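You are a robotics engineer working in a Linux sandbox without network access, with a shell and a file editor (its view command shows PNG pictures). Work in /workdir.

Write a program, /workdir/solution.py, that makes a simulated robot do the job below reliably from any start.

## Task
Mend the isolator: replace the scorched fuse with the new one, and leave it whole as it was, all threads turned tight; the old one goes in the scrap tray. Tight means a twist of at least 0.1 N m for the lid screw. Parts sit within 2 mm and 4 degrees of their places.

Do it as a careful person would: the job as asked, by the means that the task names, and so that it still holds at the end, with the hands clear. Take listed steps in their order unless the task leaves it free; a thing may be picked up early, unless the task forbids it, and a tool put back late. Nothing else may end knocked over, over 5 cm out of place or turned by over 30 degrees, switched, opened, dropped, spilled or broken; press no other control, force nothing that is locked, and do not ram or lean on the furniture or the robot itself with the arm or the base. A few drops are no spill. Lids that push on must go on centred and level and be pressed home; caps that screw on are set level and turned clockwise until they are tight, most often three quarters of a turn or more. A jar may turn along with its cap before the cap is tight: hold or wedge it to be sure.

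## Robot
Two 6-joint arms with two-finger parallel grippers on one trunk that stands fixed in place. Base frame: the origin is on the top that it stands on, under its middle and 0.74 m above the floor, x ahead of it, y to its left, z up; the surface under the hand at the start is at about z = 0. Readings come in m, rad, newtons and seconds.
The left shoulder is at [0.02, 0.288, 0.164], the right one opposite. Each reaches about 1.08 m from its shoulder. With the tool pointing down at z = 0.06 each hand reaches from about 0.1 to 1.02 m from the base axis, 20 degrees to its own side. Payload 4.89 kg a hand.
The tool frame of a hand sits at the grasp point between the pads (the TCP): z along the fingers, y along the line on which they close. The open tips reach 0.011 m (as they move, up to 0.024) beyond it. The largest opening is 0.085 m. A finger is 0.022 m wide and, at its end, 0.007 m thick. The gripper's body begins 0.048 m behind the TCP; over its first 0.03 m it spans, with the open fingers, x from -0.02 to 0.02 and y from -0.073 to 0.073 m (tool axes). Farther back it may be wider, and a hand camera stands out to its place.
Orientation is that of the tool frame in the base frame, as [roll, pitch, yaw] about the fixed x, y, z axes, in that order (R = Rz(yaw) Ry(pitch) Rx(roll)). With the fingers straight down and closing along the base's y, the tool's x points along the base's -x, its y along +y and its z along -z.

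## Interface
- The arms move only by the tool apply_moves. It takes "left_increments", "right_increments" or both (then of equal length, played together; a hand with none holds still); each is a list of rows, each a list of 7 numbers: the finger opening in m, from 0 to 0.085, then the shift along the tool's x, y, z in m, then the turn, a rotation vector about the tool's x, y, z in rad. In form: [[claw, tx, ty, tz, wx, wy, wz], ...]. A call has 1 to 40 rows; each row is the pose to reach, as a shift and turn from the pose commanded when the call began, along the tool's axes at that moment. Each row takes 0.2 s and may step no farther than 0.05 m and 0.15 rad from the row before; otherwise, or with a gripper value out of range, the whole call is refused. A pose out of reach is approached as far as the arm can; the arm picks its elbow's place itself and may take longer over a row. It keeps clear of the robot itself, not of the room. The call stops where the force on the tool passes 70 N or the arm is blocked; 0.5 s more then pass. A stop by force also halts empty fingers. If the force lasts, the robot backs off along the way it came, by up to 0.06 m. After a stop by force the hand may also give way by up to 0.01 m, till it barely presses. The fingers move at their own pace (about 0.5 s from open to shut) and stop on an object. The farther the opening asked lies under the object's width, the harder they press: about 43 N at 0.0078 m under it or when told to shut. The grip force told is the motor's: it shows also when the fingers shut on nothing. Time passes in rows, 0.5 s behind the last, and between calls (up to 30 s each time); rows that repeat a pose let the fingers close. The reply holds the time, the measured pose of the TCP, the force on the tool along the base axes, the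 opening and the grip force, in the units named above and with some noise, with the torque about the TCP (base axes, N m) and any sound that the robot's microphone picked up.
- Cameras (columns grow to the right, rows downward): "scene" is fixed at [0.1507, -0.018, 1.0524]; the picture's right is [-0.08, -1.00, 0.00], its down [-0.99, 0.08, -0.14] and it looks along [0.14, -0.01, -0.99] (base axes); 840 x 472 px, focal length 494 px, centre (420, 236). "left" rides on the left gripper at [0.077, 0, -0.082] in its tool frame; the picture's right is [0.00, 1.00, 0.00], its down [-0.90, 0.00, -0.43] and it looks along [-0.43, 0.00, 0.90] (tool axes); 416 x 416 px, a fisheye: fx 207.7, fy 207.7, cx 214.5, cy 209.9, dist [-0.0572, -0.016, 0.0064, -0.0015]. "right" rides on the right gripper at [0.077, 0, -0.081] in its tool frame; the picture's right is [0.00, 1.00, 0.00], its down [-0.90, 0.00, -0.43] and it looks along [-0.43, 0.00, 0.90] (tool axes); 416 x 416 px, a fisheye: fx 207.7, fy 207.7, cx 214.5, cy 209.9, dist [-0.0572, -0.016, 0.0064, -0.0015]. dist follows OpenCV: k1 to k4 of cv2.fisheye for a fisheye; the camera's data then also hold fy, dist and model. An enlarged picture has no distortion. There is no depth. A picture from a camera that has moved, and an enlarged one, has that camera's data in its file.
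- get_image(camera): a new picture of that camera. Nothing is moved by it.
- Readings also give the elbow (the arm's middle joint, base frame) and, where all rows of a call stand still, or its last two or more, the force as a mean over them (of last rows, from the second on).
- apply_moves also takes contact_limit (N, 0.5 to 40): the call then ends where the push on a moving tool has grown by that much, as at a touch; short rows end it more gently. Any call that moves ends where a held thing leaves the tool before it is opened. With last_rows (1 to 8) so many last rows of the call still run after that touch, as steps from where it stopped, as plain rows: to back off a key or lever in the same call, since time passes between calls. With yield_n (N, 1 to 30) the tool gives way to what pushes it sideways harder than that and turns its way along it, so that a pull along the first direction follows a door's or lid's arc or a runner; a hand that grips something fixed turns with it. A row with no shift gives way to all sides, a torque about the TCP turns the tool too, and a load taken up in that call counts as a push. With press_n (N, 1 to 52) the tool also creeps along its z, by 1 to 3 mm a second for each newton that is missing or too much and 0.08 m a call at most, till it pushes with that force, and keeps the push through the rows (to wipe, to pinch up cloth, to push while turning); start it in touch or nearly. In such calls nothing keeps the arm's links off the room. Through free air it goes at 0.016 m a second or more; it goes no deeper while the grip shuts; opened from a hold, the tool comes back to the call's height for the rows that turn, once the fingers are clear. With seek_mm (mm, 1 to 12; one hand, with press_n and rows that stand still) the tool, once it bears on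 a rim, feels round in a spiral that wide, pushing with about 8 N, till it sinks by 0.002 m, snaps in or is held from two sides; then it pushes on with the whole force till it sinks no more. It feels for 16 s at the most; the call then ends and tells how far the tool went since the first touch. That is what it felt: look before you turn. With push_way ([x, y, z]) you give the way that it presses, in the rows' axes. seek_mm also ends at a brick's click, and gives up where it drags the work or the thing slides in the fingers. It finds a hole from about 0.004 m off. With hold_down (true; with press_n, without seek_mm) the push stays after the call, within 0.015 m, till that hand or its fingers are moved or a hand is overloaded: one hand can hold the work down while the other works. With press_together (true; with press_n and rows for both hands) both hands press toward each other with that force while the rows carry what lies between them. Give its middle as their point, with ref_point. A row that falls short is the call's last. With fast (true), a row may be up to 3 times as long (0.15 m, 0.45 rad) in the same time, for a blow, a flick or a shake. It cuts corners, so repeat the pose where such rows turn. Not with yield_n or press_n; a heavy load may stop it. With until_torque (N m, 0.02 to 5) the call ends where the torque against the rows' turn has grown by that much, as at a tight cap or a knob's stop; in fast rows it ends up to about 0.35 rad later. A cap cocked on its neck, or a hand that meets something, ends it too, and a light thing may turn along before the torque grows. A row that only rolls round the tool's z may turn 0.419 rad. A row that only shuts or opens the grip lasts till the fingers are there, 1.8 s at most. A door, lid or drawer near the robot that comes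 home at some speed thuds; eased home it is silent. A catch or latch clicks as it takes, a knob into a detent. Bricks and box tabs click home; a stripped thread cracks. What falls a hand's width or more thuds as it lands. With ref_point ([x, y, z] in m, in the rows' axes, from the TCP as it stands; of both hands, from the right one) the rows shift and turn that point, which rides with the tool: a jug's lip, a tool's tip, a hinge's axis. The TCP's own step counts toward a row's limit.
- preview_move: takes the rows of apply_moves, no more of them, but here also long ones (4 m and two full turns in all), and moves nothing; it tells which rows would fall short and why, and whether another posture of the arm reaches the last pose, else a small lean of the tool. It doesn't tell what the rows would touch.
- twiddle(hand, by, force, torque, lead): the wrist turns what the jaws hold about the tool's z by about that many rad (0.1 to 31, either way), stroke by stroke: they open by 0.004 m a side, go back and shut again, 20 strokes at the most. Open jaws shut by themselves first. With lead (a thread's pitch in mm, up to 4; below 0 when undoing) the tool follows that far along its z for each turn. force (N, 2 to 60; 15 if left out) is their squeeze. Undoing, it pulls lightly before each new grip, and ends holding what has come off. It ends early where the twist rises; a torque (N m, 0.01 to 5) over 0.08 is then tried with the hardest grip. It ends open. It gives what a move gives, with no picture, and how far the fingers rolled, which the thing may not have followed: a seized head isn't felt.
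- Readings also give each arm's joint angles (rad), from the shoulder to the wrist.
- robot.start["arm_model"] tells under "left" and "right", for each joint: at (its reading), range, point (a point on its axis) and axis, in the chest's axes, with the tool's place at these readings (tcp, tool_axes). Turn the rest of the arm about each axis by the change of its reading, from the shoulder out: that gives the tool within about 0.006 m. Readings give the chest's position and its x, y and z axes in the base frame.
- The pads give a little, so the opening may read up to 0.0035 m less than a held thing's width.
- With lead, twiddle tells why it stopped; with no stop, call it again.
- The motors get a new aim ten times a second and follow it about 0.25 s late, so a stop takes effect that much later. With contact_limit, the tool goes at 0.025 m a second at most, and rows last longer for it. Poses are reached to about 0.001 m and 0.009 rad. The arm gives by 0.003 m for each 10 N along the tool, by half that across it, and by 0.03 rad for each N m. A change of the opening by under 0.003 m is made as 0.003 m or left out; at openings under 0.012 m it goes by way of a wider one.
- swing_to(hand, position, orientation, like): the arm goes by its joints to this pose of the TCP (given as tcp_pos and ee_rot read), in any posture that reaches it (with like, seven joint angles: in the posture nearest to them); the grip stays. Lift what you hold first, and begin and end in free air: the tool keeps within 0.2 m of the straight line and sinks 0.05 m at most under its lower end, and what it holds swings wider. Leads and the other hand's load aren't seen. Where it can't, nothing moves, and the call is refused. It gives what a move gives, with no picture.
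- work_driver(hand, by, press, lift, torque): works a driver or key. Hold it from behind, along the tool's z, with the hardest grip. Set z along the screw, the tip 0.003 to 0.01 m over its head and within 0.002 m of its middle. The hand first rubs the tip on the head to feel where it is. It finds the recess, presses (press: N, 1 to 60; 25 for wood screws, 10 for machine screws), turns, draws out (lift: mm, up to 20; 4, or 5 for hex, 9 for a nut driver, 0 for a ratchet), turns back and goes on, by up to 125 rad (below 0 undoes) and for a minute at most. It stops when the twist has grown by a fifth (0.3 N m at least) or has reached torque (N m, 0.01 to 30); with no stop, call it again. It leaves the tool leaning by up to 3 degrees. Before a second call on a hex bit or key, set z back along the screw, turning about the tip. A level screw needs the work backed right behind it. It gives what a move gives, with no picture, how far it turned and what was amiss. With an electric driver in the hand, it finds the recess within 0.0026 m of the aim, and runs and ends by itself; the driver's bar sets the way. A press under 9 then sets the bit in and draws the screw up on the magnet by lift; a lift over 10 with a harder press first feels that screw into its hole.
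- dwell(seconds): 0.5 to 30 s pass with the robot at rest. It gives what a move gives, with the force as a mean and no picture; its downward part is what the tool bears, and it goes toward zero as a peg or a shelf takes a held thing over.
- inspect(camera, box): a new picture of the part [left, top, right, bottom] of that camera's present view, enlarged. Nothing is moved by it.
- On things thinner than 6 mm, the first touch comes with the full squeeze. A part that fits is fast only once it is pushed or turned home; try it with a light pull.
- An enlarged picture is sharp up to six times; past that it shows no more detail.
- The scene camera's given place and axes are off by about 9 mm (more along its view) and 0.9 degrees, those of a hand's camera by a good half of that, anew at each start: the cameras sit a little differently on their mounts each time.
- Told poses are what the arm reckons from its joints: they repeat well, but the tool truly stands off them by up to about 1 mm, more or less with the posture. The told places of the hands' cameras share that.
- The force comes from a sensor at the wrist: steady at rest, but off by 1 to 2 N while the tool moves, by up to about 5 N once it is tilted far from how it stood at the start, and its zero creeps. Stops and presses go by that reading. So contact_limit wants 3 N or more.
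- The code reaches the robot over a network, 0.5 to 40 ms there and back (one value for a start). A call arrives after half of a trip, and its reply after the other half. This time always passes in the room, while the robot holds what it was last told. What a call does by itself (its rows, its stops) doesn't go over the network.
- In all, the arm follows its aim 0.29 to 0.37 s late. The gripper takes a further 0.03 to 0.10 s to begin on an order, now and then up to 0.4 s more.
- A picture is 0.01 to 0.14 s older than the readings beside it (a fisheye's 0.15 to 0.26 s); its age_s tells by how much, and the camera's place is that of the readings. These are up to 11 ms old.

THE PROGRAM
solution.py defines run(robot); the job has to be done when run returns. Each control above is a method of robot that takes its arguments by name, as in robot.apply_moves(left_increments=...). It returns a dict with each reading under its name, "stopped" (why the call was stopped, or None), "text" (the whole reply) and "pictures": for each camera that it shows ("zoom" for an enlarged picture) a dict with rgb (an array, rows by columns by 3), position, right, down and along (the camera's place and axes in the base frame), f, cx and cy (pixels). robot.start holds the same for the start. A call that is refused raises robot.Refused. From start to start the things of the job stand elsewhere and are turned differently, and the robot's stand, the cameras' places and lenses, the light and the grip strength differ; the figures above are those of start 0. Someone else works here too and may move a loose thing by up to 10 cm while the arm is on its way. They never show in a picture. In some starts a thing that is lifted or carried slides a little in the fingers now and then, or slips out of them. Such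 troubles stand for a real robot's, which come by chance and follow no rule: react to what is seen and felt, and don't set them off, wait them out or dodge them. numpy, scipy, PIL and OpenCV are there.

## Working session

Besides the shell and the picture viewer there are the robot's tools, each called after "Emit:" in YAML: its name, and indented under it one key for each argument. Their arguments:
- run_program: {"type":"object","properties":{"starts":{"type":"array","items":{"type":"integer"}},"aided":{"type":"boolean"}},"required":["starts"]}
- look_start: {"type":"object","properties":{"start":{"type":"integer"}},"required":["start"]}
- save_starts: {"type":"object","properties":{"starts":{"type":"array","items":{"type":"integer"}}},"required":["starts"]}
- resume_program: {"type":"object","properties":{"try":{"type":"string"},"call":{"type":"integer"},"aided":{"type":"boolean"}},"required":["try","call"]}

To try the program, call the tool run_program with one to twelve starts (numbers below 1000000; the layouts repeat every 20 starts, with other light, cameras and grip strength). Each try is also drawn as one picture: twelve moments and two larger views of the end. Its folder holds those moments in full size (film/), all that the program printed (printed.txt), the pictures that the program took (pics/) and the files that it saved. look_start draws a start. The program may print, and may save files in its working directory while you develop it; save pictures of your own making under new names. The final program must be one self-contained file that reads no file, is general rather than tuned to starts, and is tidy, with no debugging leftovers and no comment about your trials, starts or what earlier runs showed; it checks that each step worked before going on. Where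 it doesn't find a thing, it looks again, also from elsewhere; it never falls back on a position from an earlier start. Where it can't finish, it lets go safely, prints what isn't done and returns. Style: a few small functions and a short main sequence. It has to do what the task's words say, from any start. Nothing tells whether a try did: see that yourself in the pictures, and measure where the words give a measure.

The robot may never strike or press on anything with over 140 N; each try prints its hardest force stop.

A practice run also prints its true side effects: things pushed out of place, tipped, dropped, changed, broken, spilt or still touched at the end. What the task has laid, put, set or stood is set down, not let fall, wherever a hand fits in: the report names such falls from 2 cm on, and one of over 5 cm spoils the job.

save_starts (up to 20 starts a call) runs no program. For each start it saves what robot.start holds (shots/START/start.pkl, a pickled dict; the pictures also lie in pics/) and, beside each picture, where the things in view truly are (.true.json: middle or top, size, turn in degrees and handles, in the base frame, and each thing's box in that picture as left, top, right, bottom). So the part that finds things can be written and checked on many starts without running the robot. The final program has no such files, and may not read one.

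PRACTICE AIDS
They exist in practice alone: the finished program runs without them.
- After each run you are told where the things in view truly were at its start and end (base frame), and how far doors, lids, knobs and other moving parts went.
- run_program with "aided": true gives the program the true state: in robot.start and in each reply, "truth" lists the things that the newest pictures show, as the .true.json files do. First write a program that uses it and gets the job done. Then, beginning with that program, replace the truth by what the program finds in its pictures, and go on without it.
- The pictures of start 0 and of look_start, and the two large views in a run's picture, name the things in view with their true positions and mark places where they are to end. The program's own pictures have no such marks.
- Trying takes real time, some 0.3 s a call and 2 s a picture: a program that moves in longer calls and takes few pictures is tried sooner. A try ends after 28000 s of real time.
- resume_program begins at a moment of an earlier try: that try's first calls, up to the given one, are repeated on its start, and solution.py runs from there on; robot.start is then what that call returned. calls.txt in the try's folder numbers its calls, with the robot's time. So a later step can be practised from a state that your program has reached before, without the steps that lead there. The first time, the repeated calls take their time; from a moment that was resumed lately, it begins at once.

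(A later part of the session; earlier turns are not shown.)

```bash
cd /workdir/dev; ls; wc -l src/*; cat mk.sh; cat ed.py; cat src/a_geom.py src/b0_parts.py
```

```text
c1.py
c2.py
dry.py
dryall.sh
e1.py
e10.py
e11.py
e12.py
e2.py
e3.py
e4.py
e5.py
e6.py
e7.py
e8.py
e9.py
ed.py
ends.py
f1.py
f2.py
f3.py
g1.py
g2.py
g3.py
kin.py
lib0.py
mk.sh
mont.py
p3.py
p4.py
plan.py
plan2.py
pr.sh
src
src_031
src_036
t1.py
t2.py
t3.py
t4.py
t5.py
t6.py
t7.py
t8.py
t9.py
t9b.py
t_common.py
t_drop.py
t_res.py
util.py
v1.py
v2.py
v3.py
v4.py
v5.py
   58 src/a_geom.py
  106 src/b0_parts.py
  289 src/c_vision.py
  189 src/d_arm.py
   86 src/e_bench.py
  323 src/f_handle.py
  101 src/g_driver.py
  135 src/h_job.py
 1287 total
#!/bin/bash
# mk.sh test : src/*.py + t_common.py + test -> solution.py ; mk.sh alone : final (without #DEV lines)
cd /workdir/dev
if [ -z "$1" ]; then cat src/*.py | grep -v '#DEV' > ../solution.py; else cat src/*.py t_common.py t_res.py $1.py > ../solution.py; fi
python3 -m py_compile ../solution.py
def sub(f,a,b):
    s=open(f).read(); assert s.count(a)==1,(f,a,s.count(a)); open(f,'w').write(s.replace(a,b))
def cut(f,a,b,new):
    s=open(f).read(); i=s.index(a); j=s.index(b,i) if b else len(s); open(f,'w').write(s[:i]+new+s[j:])
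A,P,V,D,E,F,G,H=['src/'+n+'.py' for n in 'a_geom b0_parts c_vision d_arm e_bench f_handle g_driver h_job'.split()]
"""Mend the isolator: swap its scorched fuse for the new one and close it up again."""
from collections import namedtuple
from functools import cached_property

import cv2
import numpy as np
from numpy.linalg import inv, norm
from scipy.optimize import least_squares
from scipy.spatial import ConvexHull
from scipy.spatial.transform import Rotation

UP = np.array([0., 0., 1.])


class Failed(Exception):
    """A step that could not be done."""


# ---------------------------------------------------------------- poses (4 x 4 matrices)

def at(x=0., y=0., z=0., yaw=0.):
    return spin(0, 0, yaw, (x, y, z))


def spin(wx, wy, wz, shift=(0, 0, 0)):
    pose = np.eye(4)
    pose[:3, :3], pose[:3, 3] = Rotation.from_rotvec([wx, wy, wz]).as_matrix(), shift
    return pose


def down(x, y, z, yaw=0., lean=0.):
    """Fingers down; the camera looks along yaw, and a negative lean lowers it."""
    return at(x, y, z, yaw) @ spin(0, np.pi + lean, 0)


def raised(pose, height):
    return at(z=height) @ pose


def carry(pose, points):
    return np.asarray(points, float) @ pose[:3, :3].T + pose[:3, 3]


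def rotvec(pose):
    return Rotation.from_matrix(pose[:3, :3]).as_rotvec()


def heading(pose):
    """Yaw of a level part or of a tool that leans about its closing axis."""
    return np.arctan2(-pose[0, 1], pose[1, 1])


def wrap(angle):
    return (angle + np.pi) % (2 * np.pi) - np.pi


def apart(a, b):
    return norm(a[:2, 3] - b[:2, 3])


# ---------------------------------------------------------------- the things of the job

def both(half, middle=0.):
    return middle - half, middle + half


def cuboid(x, y, z):
    return np.array([(a, b, c) for a in x for b in y for c in z], float)


def post(radius, z, x=0., y=0.):
    return np.array([(x + radius * np.cos(a), y + radius * np.sin(a), c) for a in np.arange(24) * np.pi / 12 for c in z])


def roller(radius, x):
    return post(radius, x)[:, ::-1] + UP * 0.011


def rounded(half_x, half_y, z, radius):
    ball = np.array([v for v in np.ndindex(3, 3, 3) if v != (1, 1, 1)]) - 1.
    core = cuboid(both(half_x - radius), both(half_y - radius), (z[0] + radius, z[1] - radius))
    points = (core[:, None] + radius * ball / norm(ball, axis=1, keepdims=True)).reshape(-1, 3)
    return points[ConvexHull(points).vertices]


class Part:
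    """A thing's shape, as coloured convex patches (later ones in front) with its foot at the origin, the marks that it
    is known by, and its handling: grips (poses of the tool), widths (between the fingers, along its x and y), home (its place in the
    isolator), lead (how deep it goes in) and snaps (whether it needs a firm push)."""

    def __init__(self, name, patches, period=np.pi, marks=None, hues=None, topples=(),
                 grips=(), widths=(), home=None, lead=0., snaps=False):
        self.name, self.patches, self.period = name, patches, period
        self.marks, self.hues, self.attitudes = marks or patches, hues or patches, [np.eye(4), *topples]
        self.grips, self.widths, self.home, self.lead, self.snaps = grips, widths, home, lead, snaps
        corners = np.vstack([points for _, points in patches])
        low, high = corners.min(axis=0), corners.max(axis=0)
        self.middle, self.half = (low + high) / 2, (high - low) / 2
        border = np.array([v for v in np.ndindex(5, 5) if {0, 4} & set(v)]) / 2 - 1
        self.rise = np.ptp(self.marks[0][1][:, 2]) / 2
        self.ring = np.c_[border * (self.half[:2] + 0.006), np.full(len(border), self.marks[0][1][:, 2].min() + self.rise)]
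        self.spots, random = [], np.random.default_rng(0)
        for colour, points in self.marks:
            a, b = points[random.integers(len(points), size=(2, 24))]
            inside = a + (b - a) * random.random((24, 1))
            self.spots.append((colour, 0.85 * inside + 0.15 * points.mean(axis=0)))

    def width(self, grip):
        return self.widths[np.abs(grip[:2, 1]).argmax()]

    def opening(self, grip):
        return self.width(grip) + (0.028 if self is DRIVER else 0.014)

    def bounds(self, margin=0.):
        return cuboid(*(both(half + margin, middle) for half, middle in zip(self.half, self.middle)))


def pinches(x, z, yaw=0., leans=(0,)):
    """Grips from both sides, with the lowest corner of the fingertips at that height."""
    return [down(x, 0, z + 0.011 * abs(np.sin(lean)), yaw + turn, lean) @ at(z=-0.024) for turn in (0, np.pi) for lean in leans]


def fuse(name, patches, body, hues):
    marks = [('other', roller(0.011, (-0.029, -0.005))), ('other', roller(0.011, (0.005, 0.029))), *body]
    leans = 0, 0.3, -0.3, 0.55, -0.55, 0.8
    return Part(name, patches, marks=marks, hues=hues, grips=pinches(0, 0.0025, 0, leans) + pinches(0, -0.002, np.pi / 2, leans),
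                widths=(0.057, 0.022), home=at(-0.03, 0, 0.0165), lead=0.012, snaps=True)


LID = Part('lid', [('dark', cuboid(both(0.1), both(0.055), (0.006, 0.01))),
                   ('pale', cuboid(both(0.0427, -0.02), both(0.0112, 0.034), [0.01])),
                   ('yellow', cuboid(both(0.0502, -0.02), both(0.0112, -0.036), [0.01]))], 2 * np.pi,
           grips=pinches(-0.01, 0.011), widths=(0, 0.012), home=at(z=0.046), lead=0.014)
PLUG = Part('plug', [('orange', rounded(0.017, 0.024, (0.0273, 0.0317), 0.001)),
                     ('orange', rounded(0.0111, 0.018, (0, 0.03), 0.0038)),
                     ('orange', rounded(0.008, 0.0197, (0.03, 0.054), 0.003))],
            topples=[spin(np.pi / 2, 0, 0), spin(0, np.pi / 2, 0)],
            grips=pinches(0, 0.034, np.pi / 2, (0, 0.8, -0.8, 1.05, -1.05)) + pinches(0, 0.034, 0, (0.8, -0.8, 1.05, -1.05)),
            widths=(0.016, 0.039), home=at(0.048, 0, 0.03), lead=0.025, snaps=True)
GUARD = Part('guard', [('yellow', cuboid(both(0.0435), both(half, side * middle), z)) for side in (1, -1) for half, middle, z in
                       ((0.009, 0.0287, (0, 0.0045)), (0.001, 0.0208, (0, 0.014)), (0.011, 0.0108, (0.0115, 0.014)))],
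             marks=[('yellow', cuboid(both(0.0435), both(0.0377), (0, 0.0045)))],
             grips=pinches(0, 0.0015), widths=(0.087, 0.044), home=at(-0.03, 0, 0.03), lead=0.012)
NEW_FUSE = fuse('new fuse', [('other', roller(0.0108, (0.005, 0.0286))), ('green', roller(0.0106, both(0.005))),
                             ('pale', roller(0.0108, (-0.0286, -0.005)))],
                [('pale', roller(0.0105, (-0.014, -0.005))), ('pale', roller(0.0105, (0.005, 0.014)))],
                [('white', roller(0.0105, (-0.014, -0.005))), ('white', roller(0.0105, (0.005, 0.014))),
                 ('lime', roller(0.0105, both(0.005))), ('other', roller(0.0105, both(0.0286)))])
OLD_FUSE = fuse('scorched fuse', [('other', roller(0.0108, both(0.0286)))], [('other', roller(0.0105, both(0.006)))],
                [('brown', roller(0.0105, (-0.0286, -0.005))), ('brown', roller(0.0105, (0.005, 0.0286))),
                 ('black', roller(0.0105, both(0.005)))])
BOX = Part('isolator', [('other', cuboid(both(0.122), both(0.0624), (0, 0.006))),
                        ('other', cuboid(both(0.0995), both(0.0546), (0.006, 0.052)))], 2 * np.pi,
           marks=[('other', cuboid(both(0.0995), both(0.0546), (0, 0.052))),
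                  ('dark', cuboid(both(0.012, 0.048), both(0.02), [0.035])),
                  ('orange', cuboid(both(0.007, -0.046), both(0.005, -0.067), [0.033])),
                  ('red', cuboid(both(0.006, 0.048), both(0.005, -0.067), [0.033]))])
TRAY = Part('scrap tray', [('red', rounded(0.065, 0.05, (0, 0.022), 0.003))])
BLOCK = Part('tool block', [('orange', cuboid(both(0.0525), both(0.035), (0, 0.07)))])
DRIVER = Part('screwdriver', [('blue', rounded(0.021, 0.021, (0.113, 0.22), 0.006))],
              grips=[down(0, 0, 0.186, yaw, -lean) @ at(z=-0.008) for yaw in (0, np.pi) for lean in (0.26, 0.45, 0.6, 0.75)],
              widths=(0.042, 0.042), home=at(z=0.006))
DOCK = Part('screwdriver in its block', BLOCK.patches + [('blue', carry(DRIVER.home, DRIVER.patches[0][1]))])
BIT = [('black', post(0.0032, (0.014, 0.06))), ('black', np.vstack([post(0.0025, (0.005, 0.015)), [0, 0, 0]]))]
```

```bash
cd /workdir/dev; cat src/c_vision.py
```

```text
# ---------------------------------------------------------------- seeing

# For each colour, the mix of red, green and blue that falls where a patch of it ends.
CONTRAST = {'orange': (1, -1, 0), 'red': (1, -1, 0), 'yellow': (0.5, 0.5, -1), 'blue': (-0.5, -0.5, 1),
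            'pale': (1, 0, 0), 'dark': (0.5, -1, 0), 'other': (1, -1.5, 0.5), 'black': (-0.2, -0.2, -0.6),
            'green': (-1, 1.5, -0.5)}
GRID = np.stack(np.meshgrid(np.arange(-0.05, 0.8, 0.005), np.arange(-0.75, 0.6, 0.005), 0., indexing='ij'), -1)[:, :, 0]


def ramp(value, low, high):
    return np.clip((value - low) / (high - low), 0, 1)


def sample(image, pixels, outside=0.):
    flat = pixels.reshape(-1, 2).astype(np.float32)
    flat = np.pad(flat, ((0, 1024 - len(flat) % 1024), (0, 0))).reshape(-1, 1024, 2)
    values = cv2.remap(image, flat, None, cv2.INTER_LINEAR, borderValue=outside)
    return values.ravel()[:pixels.size // 2].reshape(pixels.shape[:-1])


def camera_pose(data):
    return np.vstack([np.c_[data['right'], data['down'], data['along'], data['position']], [0, 0, 0, 1]])


def project(lens, points):
    """Pixels of points given in the camera's frame."""
    x, y, z = np.moveaxis(points, -1, 0)
    scale = 1 / np.maximum(z, 0.01)
    if lens.get('model') == 'fisheye':
        radius = np.hypot(x, y) + 1e-9
        angle = np.arctan2(radius, z)
        scale = angle * np.polyval([*lens['dist'][::-1], 1], angle ** 2) / radius
    return np.stack([lens['f'] * x * scale + lens['cx'], lens.get('fy', lens['f']) * y * scale + lens['cy']], -1)


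class Picture:
    """A hand camera's picture, placed by the hand's pose and the camera's measured mounting error."""

    def __init__(self, data, hand_pose, gap, mount):
        self.data, self.hand_pose, self.gap = data, hand_pose, gap
        self.rgb = cv2.GaussianBlur(data['rgb'].astype(np.float32), (0, 0), 0.7)
        self.told = camera_pose(data)
        self.to_camera = inv(self.told @ mount)
        self.clear = np.zeros(self.rgb.shape[:2], np.float32)
        self.clear[3:-3, 3:-3] = 1
        for sign in (1, -1):
            self.cover(carry(hand_pose, cuboid(both(0.012), sign * (gap / 2 + np.array([0, 0.01])), (-0.03, 0.026 - 1.8 * gap ** 2))))
            self.cover(carry(hand_pose, cuboid(both(0.016), sign * (gap / 2 + np.array([0.002, 0.035])), (-0.06, -0.012))))
        self.cover(carry(hand_pose, cuboid((-0.1, 0.02), both(0.075), (-0.065, -0.035))))

    def cover(self, points):
        cv2.fillConvexPoly(self.clear, cv2.convexHull(self.project(points).astype(np.int32)), 0)

    def project(self, points):
        return project(self.data, carry(self.to_camera, points))

    @cached_property
    def colours(self):
        """How much each pixel is of each colour, from 0 to 1."""
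        red, green, blue = np.moveaxis(np.log(self.rgb + 8), -1, 0)
        warm, cool, light = red - green, blue - green, np.log(self.rgb.max(axis=2) + 8)
        mat = ramp(-warm, 0.17, 0.3) * ramp(-cool, -0.1, 0.03)
        on_mat = mat > 0.5
        light -= np.median(light[on_mat]) if on_mat.mean() > 0.05 else np.log(135)
        tint = red - blue - (np.median((red - blue)[on_mat]) if on_mat.mean() > 0.05 else -0.3)
        grey = ramp(-np.hypot(warm, cool), -0.3, -0.15)
        return {'green': mat, 'other': 1 - mat,
                'orange': ramp(warm, 0.17, 0.3) * ramp(-cool, 0.08, 0.2),
                'red': ramp(warm, 0.45, 0.7) * ramp(cool, -0.35, -0.2),
                'yellow': ramp(-cool, 0.25, 0.45) * ramp(-np.abs(warm - 0.07), -0.28, -0.16),
                'blue': ramp(cool, 0.12, 0.3) * ramp(-warm, 0, 0.15),
                'pale': grey * ramp(light, -0.05, 0.2),
                'dark': grey * ramp(-light, -0.25, -0.05) * ramp(light, -1.2, -0.9),
                'black': ramp(-light, 0.5, 0.8),
                'white': grey * ramp(light, 0.2, 0.55),
                'lime': ramp(-warm, 0.3, 0.5) * ramp(-cool, 0.3, 0.42),
                'brown': ramp(-np.abs(tint - 0.57), -0.27, -0.15) * ramp(-light, -0.4, -0.2) * (1 - mat)}

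    def likeness(self, colour, points, unseen=0.4):
        image = self.colours[colour] * self.clear + unseen * (1 - self.clear)
        return sample(image.astype(np.float32), self.project(points), unseen)

    def pixels_per_metre(self, point):
        return self.data['f'] / norm(carry(self.to_camera, point))


def placed(poses, points):
    return points @ poses[:, :3, :3].transpose(0, 2, 1) + poses[:, None, :3, 3]


def search(picture, part, poses):
    """Score many poses of a part at once: its colours have to be where it is, and to end round its outline."""
    score = np.ones(len(poses))
    for colour, points in part.spots:
        score *= 0.1 + 0.9 * picture.likeness(colour, placed(poses, points)).mean(axis=1)
    ring = placed(poses, part.ring)
    far = ((ring - ring.mean(axis=1, keepdims=True)) * (ring - picture.told[:3, 3]))[..., :2].sum(axis=2) > 0
    ring[..., 2] += np.where(far, part.rise, -part.rise)
    return score ** (1 / len(part.spots)) * (1 - picture.likeness(part.marks[0][0], ring).mean(axis=1))


def lattice(centre, span, step, yaws, heights=(0,)):
    """Level poses round a centre pose."""
    offsets = np.arange(-round(span / step), round(span / step) + 1) * step
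    places = np.stack(np.meshgrid(offsets, offsets, heights), -1).reshape(-1, 3) + centre[:3, 3]
    return spread(places, [at(yaw=yaw) @ centre for yaw in yaws])


def spread(places, turns):
    poses = np.tile(np.array(turns), (len(places), 1, 1))
    poses[:, :3, 3] = np.repeat(places, len(turns), axis=0)
    return poses


def best_of(pictures, part, poses):
    """The pose that suits the pictures best, and its best score in any one of them."""
    chunks = np.array_split(poses, len(poses) // 20000 + 1)
    scores = np.array([np.concatenate([search(picture, part, chunk) for chunk in chunks]) for picture in pictures])
    best = (scores.mean(axis=0) + scores.max(axis=0)).argmax()
    return poses[best], scores[:, best].max()


def detect(pictures, part, height):
    """The likeliest level pose of a part anywhere on the mat, and its score."""
    colour, points = part.marks[-1]
    key, circle, found = points.mean(axis=0), post(1, [0])[::2], []
    for picture in pictures:
        places = GRID.reshape(-1, 3) + UP * (height + key[2])
        places = places[picture.likeness(colour, places[:, None] + 0.002 * circle, 0).mean(axis=1) > 0.4]
        places = places[picture.likeness('green', places[:, None] + (norm(part.half[:2]) + 0.03) * circle).mean(axis=1) > 0.3]
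        if len(places):
            poses = spread(places, [at(yaw=yaw) for yaw in np.arange(0, part.period, np.pi / 24)]) @ at(*-key)
            poses = lattice(best_of([picture], part, poses)[0], 0.02, 0.005, np.radians(np.arange(-16, 17, 4)))
            found.append(lattice(best_of([picture], part, poses)[0], 0.006, 0.002, np.radians(np.arange(-4, 5, 2))))
    return best_of(pictures, part, np.concatenate(found)) if found else (None, 0.)


def outlines(picture, patches, pose):
    """For each convex patch: its colour, and the visible points of its outline with their normals in the picture."""
    hulls = [picture.project(carry(pose, points)).astype(np.float32) for _, points in patches]
    for index, (colour, points) in enumerate(patches):
        order = cv2.convexHull(hulls[index], returnPoints=False).ravel()
        corners = hulls[index][np.r_[order, order[0]]]
        length = np.r_[0, np.cumsum(norm(np.diff(corners, axis=0), axis=1))]
        marks = np.linspace(0, length[-1], int(np.clip(length[-1] / 5, 16, 120)), endpoint=False) + 0.5
        rim = np.stack([np.interp(marks, length, axis) for axis in points[np.r_[order, order[0]]].T], 1)
        along = np.diff(corners, axis=0)[np.minimum(np.searchsorted(length, marks) - 1, len(order) - 1)]
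        normals = along[:, ::-1] * [1, -1] / (norm(along, axis=1, keepdims=True) + 1e-9)
        free = picture.clear.copy()
        for other, (tint, _) in enumerate(patches):
            if other > index or (other < index and tint == colour):
                cv2.fillConvexPoly(free, cv2.convexHull(hulls[other].round().astype(np.int32)), 0)
        seen = sample(free, picture.project(carry(pose, rim)) + 2 * normals) > 0.99
        if colour in CONTRAST:
            yield colour, rim[seen], normals[seen]


def edges(picture, patches, pose, reach):
    """Outline points, normals, and where along each normal the picture has the edge (nan: nowhere within reach)."""
    steps, found = np.arange(-round(2 * reach) - 2, round(2 * reach) + 3) / 2, []
    for colour, rim, normals in outlines(picture, patches, pose):
        if not len(rim):
            continue
        pixels = picture.project(carry(pose, rim))
        profile = sample(picture.rgb @ np.float32(CONTRAST[colour]), pixels[:, None] + steps[:, None] * normals[:, None], np.nan)
        fall = np.nan_to_num(profile[:, :-2] - profile[:, 2:])
        peaks = (fall[:, 1:-1] >= fall[:, :-2]) & (fall[:, 1:-1] > fall[:, 2:])
        best = np.argmax(peaks * fall[:, 1:-1] * np.exp(-0.7 * (steps[2:-2] / reach) ** 2), axis=1)
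        before, peak, after = (fall[np.arange(len(best)), best + k] for k in range(3))
        offset = steps[2:-2][best] + 0.25 * (before - after) / np.minimum(before - 2 * peak + after, -1e-6)
        offset[(peak < 2.5) | ~peaks[np.arange(len(best)), best]] = np.nan
        found.append((rim, normals, (pixels * normals).sum(1) + offset))
    return [np.concatenate(column) for column in zip(*found)] if found else (np.zeros((0, 3)), np.zeros((0, 2)), np.zeros(0))


def misfit(picture, pose, rim, normals, goal):
    return np.nan_to_num((picture.project(carry(pose, rim)) * normals).sum(1) - goal, nan=99.)


def sharpest(picture, part, poses):
    """Of poses round the middle one, the index of that whose colours and outline suit the picture best."""
    middle, falls = poses[len(poses) // 2], [np.zeros((len(poses), 1))]
    step = max(1., 0.0012 * picture.pixels_per_metre(carry(middle, part.middle)))
    for colour, rim, normals in outlines(picture, part.patches, middle):
        image = cv2.GaussianBlur(picture.rgb @ np.float32(CONTRAST[colour]), (0, 0), step / 2)
        pixels = picture.project(placed(poses, rim))
        falls.append(sample(image, pixels - step * normals, np.nan) - sample(image, pixels + step * normals, np.nan))
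    crisp = np.tanh(np.nan_to_num(np.hstack(falls)).clip(0) / 20).mean(axis=1)
    return (search(picture, part, poses) * (0.1 + crisp)).argmax()


def agreement(picture, patches, pose):
    """The share of the outline that lies on edges, in the direction where it is least."""
    within = max(1.2, 0.0006 * picture.pixels_per_metre(carry(pose, patches[0][1].mean(axis=0))))
    rim, normals, goal = edges(picture, patches, pose, 2 * within)
    good = normals[np.abs(misfit(picture, pose, rim, normals, goal)) < within]
    return np.linalg.eigvals(inv(normals.T @ normals + np.eye(2)) @ good.T @ good).real.min()


def fit(picture, patches, place, slack, reach=0.003):
    """The pose, made by place() of some numbers near zero, that lays the outline on the picture's edges.

    Each number is drawn toward zero as by one pixel's misfit where it is as large as its slack."""
    numbers = np.zeros(len(slack))
    scale = picture.pixels_per_metre(carry(place(numbers), patches[0][1].mean(axis=0)))
    for share in (1, 0.7, 0.4, 0.25):
        width = max(reach * share * scale, 2.5)
        matches = edges(picture, patches, place(numbers), width)

        def errors(values):
            error = misfit(picture, place(values * slack), *matches)[np.isfinite(matches[2])]
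            return np.r_[error, values]
        numbers = least_squares(errors, numbers / slack, loss='cauchy', f_scale=width / 4, max_nfev=20).x * slack
    return place(numbers)


def locate(picture, part, guess, span, heights=(0,), tilt=1e-5):
    """The pose of a resting part near a guess."""
    poses = lattice(guess, span, 0.002, np.arange(-8, 9) * min(0.002 / part.half.max(), 0.03), heights)
    near = poses[sharpest(picture, part, poses)] @ at(*part.middle)
    slack = np.array([0.005, 0.005, 0.005 if len(heights) > 1 else 1e-6, tilt, tilt, 0.1])
    return fit(picture, part.patches, lambda n: near @ spin(*n[3:], n[:3]) @ at(*-part.middle), slack)


def overlap(pictures, patches, poses, size=128):
    """Score poses, up to 1, by how well the patches cover their colours and how little of these lies just round them."""
    votes, area = np.zeros(len(poses)), np.ones(len(poses))
    for picture in pictures:
        for colour in {colour for colour, _ in patches}:
            match, clear = (cv2.resize(np.float32(image), (size, size), interpolation=cv2.INTER_AREA).ravel()
                            for image in (picture.colours[colour] * picture.clear, picture.clear))
            shapes = [(picture.project(placed(poses, points)) + 0.5) * size / len(picture.rgb) - 0.5
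                      for tint, points in patches if tint == colour]
            shapes = [np.int32(16 * shape - 8 * np.sign(shape - shape.mean(axis=1, keepdims=True))) for shape in shapes]
            for index, group in enumerate(zip(*shapes)):
                mask = np.zeros((size, size), np.float32)
                for shape in group:
                    cv2.fillConvexPoly(mask, cv2.convexHull(shape), 1, shift=4)
                inside, halo = mask.ravel(), (cv2.dilate(mask, np.ones((7, 7))) - mask).ravel()
                votes[index] += inside @ match - (halo @ match) * (colour != 'other')
                area[index] += inside @ (0.7 * clear + 0.3)
    return votes / area


def locate_fallen(pictures, part, last, span):
    """The pose, in any attitude, of a part that came down within the span of a pose, and its score."""
    random, found, centre = np.random.default_rng(0), [], carry(last, part.middle)[:2]
    corners = np.vstack([points for _, points in part.patches] + [[0, 0, 0]]) - part.middle

    def poses(numbers, attitude):
        result = np.tile(np.eye(4), (len(numbers), 1, 1))
        result[:, :3, :3] = Rotation.from_euler('xyz', numbers[:, 3:]).as_matrix() @ attitude[:3, :3]
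        result[:, :3, 3] = np.c_[numbers[:, :2], numbers[:, 2].clip(0) - placed(result, corners)[..., 2].min(axis=1)]
        return result @ at(*-part.middle)
    for attitude in part.attitudes:
        numbers = random.normal(size=(3000, 6)) * random.choice([0.15, 0.4, 1], (3000, 1)) * [span, span, 0, 0.1, 0.1, 2]
        numbers += [*centre, 0, 0, 0, heading(last)]
        numbers[:, 2] = random.uniform(-0.02, 0.06, 3000)
        for step in np.geomspace(0.008, 0.0004, 24):
            scores = overlap(pictures, part.hues, poses(numbers, attitude))
            scores -= 0.03 * norm(numbers[:, 3:5], axis=1) + 0.03 * norm(numbers[:, :2] - centre, axis=1) / span
            order = np.argsort(-scores)[:24]
            best = poses(numbers[order], attitude)[0], scores[order[0]]
            changes = random.normal(size=(288, 6)) * step * np.r_[1, 1, 2, [1.5 / part.half.max()] * 3]
            numbers = np.vstack([numbers[order], numbers[order].repeat(12, axis=0) + changes * (random.random((288, 6)) < 0.6)])
        found.append(best)
    return max(found, key=lambda result: result[1])


def calibrate(views, part, pose):
    """The camera's mounting error, from pictures of one resting part taken from all sides."""
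    level = [*pose[:2, 3], heading(pose)]
    matches = []
    for picture in views:
        near = best_of([picture], part, lattice(pose, 0.03, 0.003, np.radians([-4, -2, 0, 2, 4]), (-0.012, 0, 0.012)))[0]
        near = locate(picture, part, near, 0.008, np.arange(-2, 3) * 0.006)
        matches.append(edges(picture, part.patches, near, 2.5))

    def errors(n):
        for picture in views:
            picture.to_camera = inv(picture.told @ spin(*n[3:6], n[6:9]))
        found = [misfit(picture, at(n[0], n[1], pose[2, 3], n[2]), *m)[np.isfinite(m[2])] for picture, m in zip(views, matches)]
        return np.r_[np.concatenate(found), n[3:6] / 0.02, n[6:9] / 0.01]
    result = least_squares(errors, [*level, 0, 0, 0, 0, 0, 0], x_scale='jac', loss='soft_l1')
    result = least_squares(errors, result.x, x_scale='jac', loss='cauchy', f_scale=0.6)
    n = result.x
    return spin(*n[3:6], n[6:9]), at(n[0], n[1], pose[2, 3], n[2]), np.median(np.abs(result.fun))
```

```bash
cd /workdir/dev; cat src/d_arm.py
```

```text
# ---------------------------------------------------------------- arms

WRIST = (0, 0, -0.242)
Shape = namedtuple('Shape', 'swing roll balls leeway')


def arm_shape(side, pose):
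    """Swing angle, wrist roll, link spheres and the joints' leeway (as a length) at a tool pose; None if out of reach."""
    base, z = np.array([0.06, -0.42 * side, 0.164]), pose[:3, 2]
    wrist = carry(pose, WRIST)
    dx, dy, _ = wrist - base
    if np.hypot(dx, dy) < 0.14:
        return None
    swing = np.arctan2(dy, dx) - side * np.arcsin(0.134 / np.hypot(dx, dy))
    out = np.array([np.cos(swing), np.sin(swing), 0])
    inward = side * np.cross(UP, out)
    link = -side * np.cross(inward, z)
    link /= max(norm(link), 1e-6)
    knuckle = wrist - 0.1 * link
    fore = knuckle - 0.127 * inward
    reach, rise = (fore - base) @ out, (fore - base)[2]
    span = np.hypot(reach, rise)
    if not 0.14 < span < 0.8:
        return None
    pitch = np.arctan2(rise, reach) + np.arccos((0.425 ** 2 + span ** 2 - 0.392 ** 2) / (0.85 * span))
    elbow = base + 0.425 * (np.cos(pitch) * out + np.sin(pitch) * UP)
    centres = np.vstack([base, np.linspace(base, elbow, 7) + 0.145 * inward, np.linspace(elbow, fore, 7), knuckle, wrist])
    roll = np.arctan2(pose[:3, 0] @ np.cross(z, link), -pose[:3, 0] @ link)
    leeway = min(0.2 * (3.05 - abs(roll)), np.hypot(dx, dy) - 0.16, span - 0.16, 0.8 - span)
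    return Shape(swing, roll, np.c_[centres, np.full(len(centres), 0.065)], leeway)


GRIPPER = np.array([[0, 0.035, -0.06, 0.033], [0, -0.035, -0.06, 0.033], [0, 0, -0.11, 0.047],
                    [0, 0, -0.175, 0.05], [0.08, 0, -0.095, 0.032]])
POST = (at(-0.025, 0, 0.5), np.array([0.095, 0.04, 0.5]))


def box_distance(points, pose, half):
    outside = np.abs(carry(inv(pose), points)) - half
    return norm(np.maximum(outside, 0), axis=1) + np.minimum(outside.max(axis=1), 0)


class Hand:
    """One arm with its gripper and camera."""

    def __init__(self, robot, name):
        self.robot, self.name = robot, name
        self.side = 1 if name == 'right' else -1
        self.claw = 0.085
        self.mount = np.eye(4)
        self.load, self.hold, self.bias, self.heard = None, np.eye(4), np.eye(4), ''
        self.read(robot.start)
        self.lens = robot.start['pictures'][name]
        self.camera = inv(self.pose) @ camera_pose(self.lens)

    def read(self, reply):
        self.pose = np.eye(4)
        self.pose[:3, :3] = Rotation.from_euler('xyz', reply[self.name + '_ee_rot']).as_matrix()
        self.pose[:3, 3] = reply[self.name + '_tcp_pos']
        self.force = np.array(reply[self.name + '_ft_force'])
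        self.moment = np.array(reply[self.name + '_moment'])
        self.gap = reply[self.name + '_finger_gap']
        self.stopped = reply['stopped']
        self.heard += ' '.join(line for line in reply['text'].splitlines() if 'heard' in line)

    @property
    def held(self):
        """The pose of the load."""
        return self.pose @ self.hold

    @property
    def slipped(self):
        return self.load and self.gap < self.load.width(inv(self.hold)) - 0.006

    def extras(self):
        """Spheres for the fingers and the load, in the tool's frame."""
        balls = [[0, sign * (self.gap / 2 + 0.005), z, 0.013] for sign in (1, -1) for z in (0.011, -0.015)]
        if self.load:
            points = np.vstack([self.load.ring, self.load.bounds(), [0, 0, 0]])
            balls += list(np.c_[carry(self.hold, points), np.zeros(len(points))])
        return np.array(balls)

    def rows(self, poses):
        steps = [inv(self.pose) @ pose for pose in poses]
        return {self.name + '_increments': [[self.claw, *map(float, s[:3, 3]), *map(float, rotvec(s))] for s in steps]}

    def play(self, poses, **options):
        """Run through the poses, one row each; False if the call was stopped."""
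        while poses:
            poses = [pose for pair in zip([self.pose] + poses, poses) for pose in line(*pair, 0.047)]
            self.read(self.robot.apply_moves(**self.rows(poses[:20]), **options))
            poses = poses[20:]
            if self.slipped or 'left the tool' in str(self.stopped):
                raise Failed('something slipped out of the fingers')
            if self.stopped:
                return False
        return True

    def slide(self, goal, step=0.04, rest=0, **options):
        return self.play(line(self.pose, goal, step) + [goal] * rest, **options)

    def dwell(self, seconds):
        self.read(self.robot.dwell(seconds=seconds))

    def jaws(self, opening):
        self.claw = opening
        self.play([self.pose] * 3)

    def press(self, force, goal=None, rows=6, **options):
        """Push the load straight down with that force; gives the height that it has then."""
        way = [float(v) for v in -self.pose[2, :3]]
        self.play([self.pose if goal is None else goal] * rows, press_n=force, push_way=way, **options)
        return self.held[2, 3]

    def settle(self, goal, point=(0, 0, 0), within=0.0003):
        """Go to the goal and correct until a point that rides with the tool is in place."""
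        for _ in range(4):
            self.slide(goal, rest=1)
            if norm(carry(goal, point) - carry(self.pose, point)) < within:
                break

    def wide(self):
        return Picture(self.robot.get_image(camera=self.name)['pictures'][self.name], self.pose, self.gap, self.mount)

    def zoom(self, points):
        """An enlarged picture that takes in the points."""
        pixels = project(self.lens, carry(inv(self.pose @ self.camera @ self.mount), points))
        half, centre = np.clip(np.ptp(pixels, axis=0).max() / 2, 33, 120), len(self.lens['rgb']) / 2
        middle = np.clip((pixels.min(axis=0) + pixels.max(axis=0)) / 2, half, 2 * centre - 1 - half)
        while norm(np.abs(middle - centre) + half) > 1.08 * centre:
            middle += 0.05 * (centre - middle)
        reply = self.robot.inspect(camera=self.name, box=[int(v) for v in (*(middle - half), *(middle + half))])
        return Picture(reply['pictures']['zoom'], self.pose, self.gap, self.mount)

    def load_picture(self):
        """A picture of the load, and the tool's pose as the camera has it at this short range."""
        picture = self.zoom(carry(self.held, self.load.bounds(0.008)))
        LOG[-1].update(kind='gauge', part=self.load.name, guess=self.pose @ self.bias @ self.hold) #DEV
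        return picture, self.pose @ self.bias

    def note_look(self):
        """Note how the load looks right after it was gripped, while its hold is known."""
        part, (picture, tool) = self.load, self.load_picture()
        seen = fit(picture, part.patches, lambda n: tool @ at(*n) @ self.hold, np.full(3, 0.001))
        print('   bias', part.name, (inv(self.pose) @ seen @ inv(self.hold))[:3, 3] * 1e3, round(agreement(picture, part.patches, seen), 2)) #DEV
        if agreement(picture, part.patches, seen) > 0.55:
            self.bias = inv(self.pose) @ seen @ inv(self.hold)

    def gauge(self):
        """Look whether the load has slid or swivelled between the pads, and if so, measure how it sits now."""
        part, (picture, tool) = self.load, self.load_picture()
        pads, kept = tool @ at(z=0.008), tool @ self.hold

        def slid(pose, x, z, turn):
            return pads @ spin(0, turn, 0, (x, 0, z)) @ inv(pads) @ pose
        steps = np.arange(-6, 7)
        poses = np.array([slid(kept, 0.0015 * x, 0.002 * z, 0.03 * turn) for x in steps for z in steps for turn in steps])
        starts = kept, poses[sharpest(picture, part, poses)]
        poses = [kept] + [fit(picture, part.patches, lambda n: slid(start, *n), np.array([0.001, 0.001, 0.01])) for start in starts]
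        scores = np.array([agreement(picture, part.patches, pose) for pose in poses])
        print('   gauge', part.name, scores.round(2), *[np.r_[(inv(tool) @ p - self.hold)[[0, 2], 3] * 1e3, np.degrees(rotvec(inv(kept) @ p)[:2].sum())].round(1) for p in poses[1:]]) #DEV
        self.hold = inv(tool) @ poses[(scores - [0, 0.2, 0.25]).argmax()]


def line(start, goal, step=0.04):
    shift, turn = goal[:3, 3] - start[:3, 3], rotvec(inv(start) @ goal)
    count = int(max(norm(shift) / step, norm(turn) / 0.13)) + 1
    return [at(*shift * k) @ start @ spin(*turn * k) for k in np.arange(1, count + 1) / count]


def sweep(side, start, goal, bulge):
    """Rows from start to goal that take the wrist straight (bulge None) or round the arm's base, without winding it up."""
    base = np.array([0.06, -0.42 * side])
    ends = [complex(*(carry(pose, WRIST)[:2] - base)) for pose in (start, goal)]
    yaw = sum(arm_shape(side, goal)[:2]) - sum(arm_shape(side, start)[:2])
    yaw += wrap(heading(goal) - heading(start) - yaw)
    rest = rotvec(inv(at(yaw=yaw) @ start) @ goal)
    count = int(max((1.3 * abs(ends[1] - ends[0]) + 2 * (bulge or 0)) / 0.045, (abs(yaw) + norm(rest)) / 0.125)) + 1
    poses = []
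    for k in np.arange(1, count + 1) / count:
        point = ends[0] + (ends[1] - ends[0]) * k
        if bulge is not None:
            point = ends[0] * (ends[1] / ends[0]) ** k
            point *= 1 + bulge * np.sin(np.pi * k) / abs(point)
        pose = at(z=(goal[2, 3] - start[2, 3]) * k, yaw=yaw * k) @ start @ spin(*rest * k)
        poses.append(at(*(base + [point.real, point.imag] - carry(pose, WRIST)[:2])) @ pose)
    return poses
```

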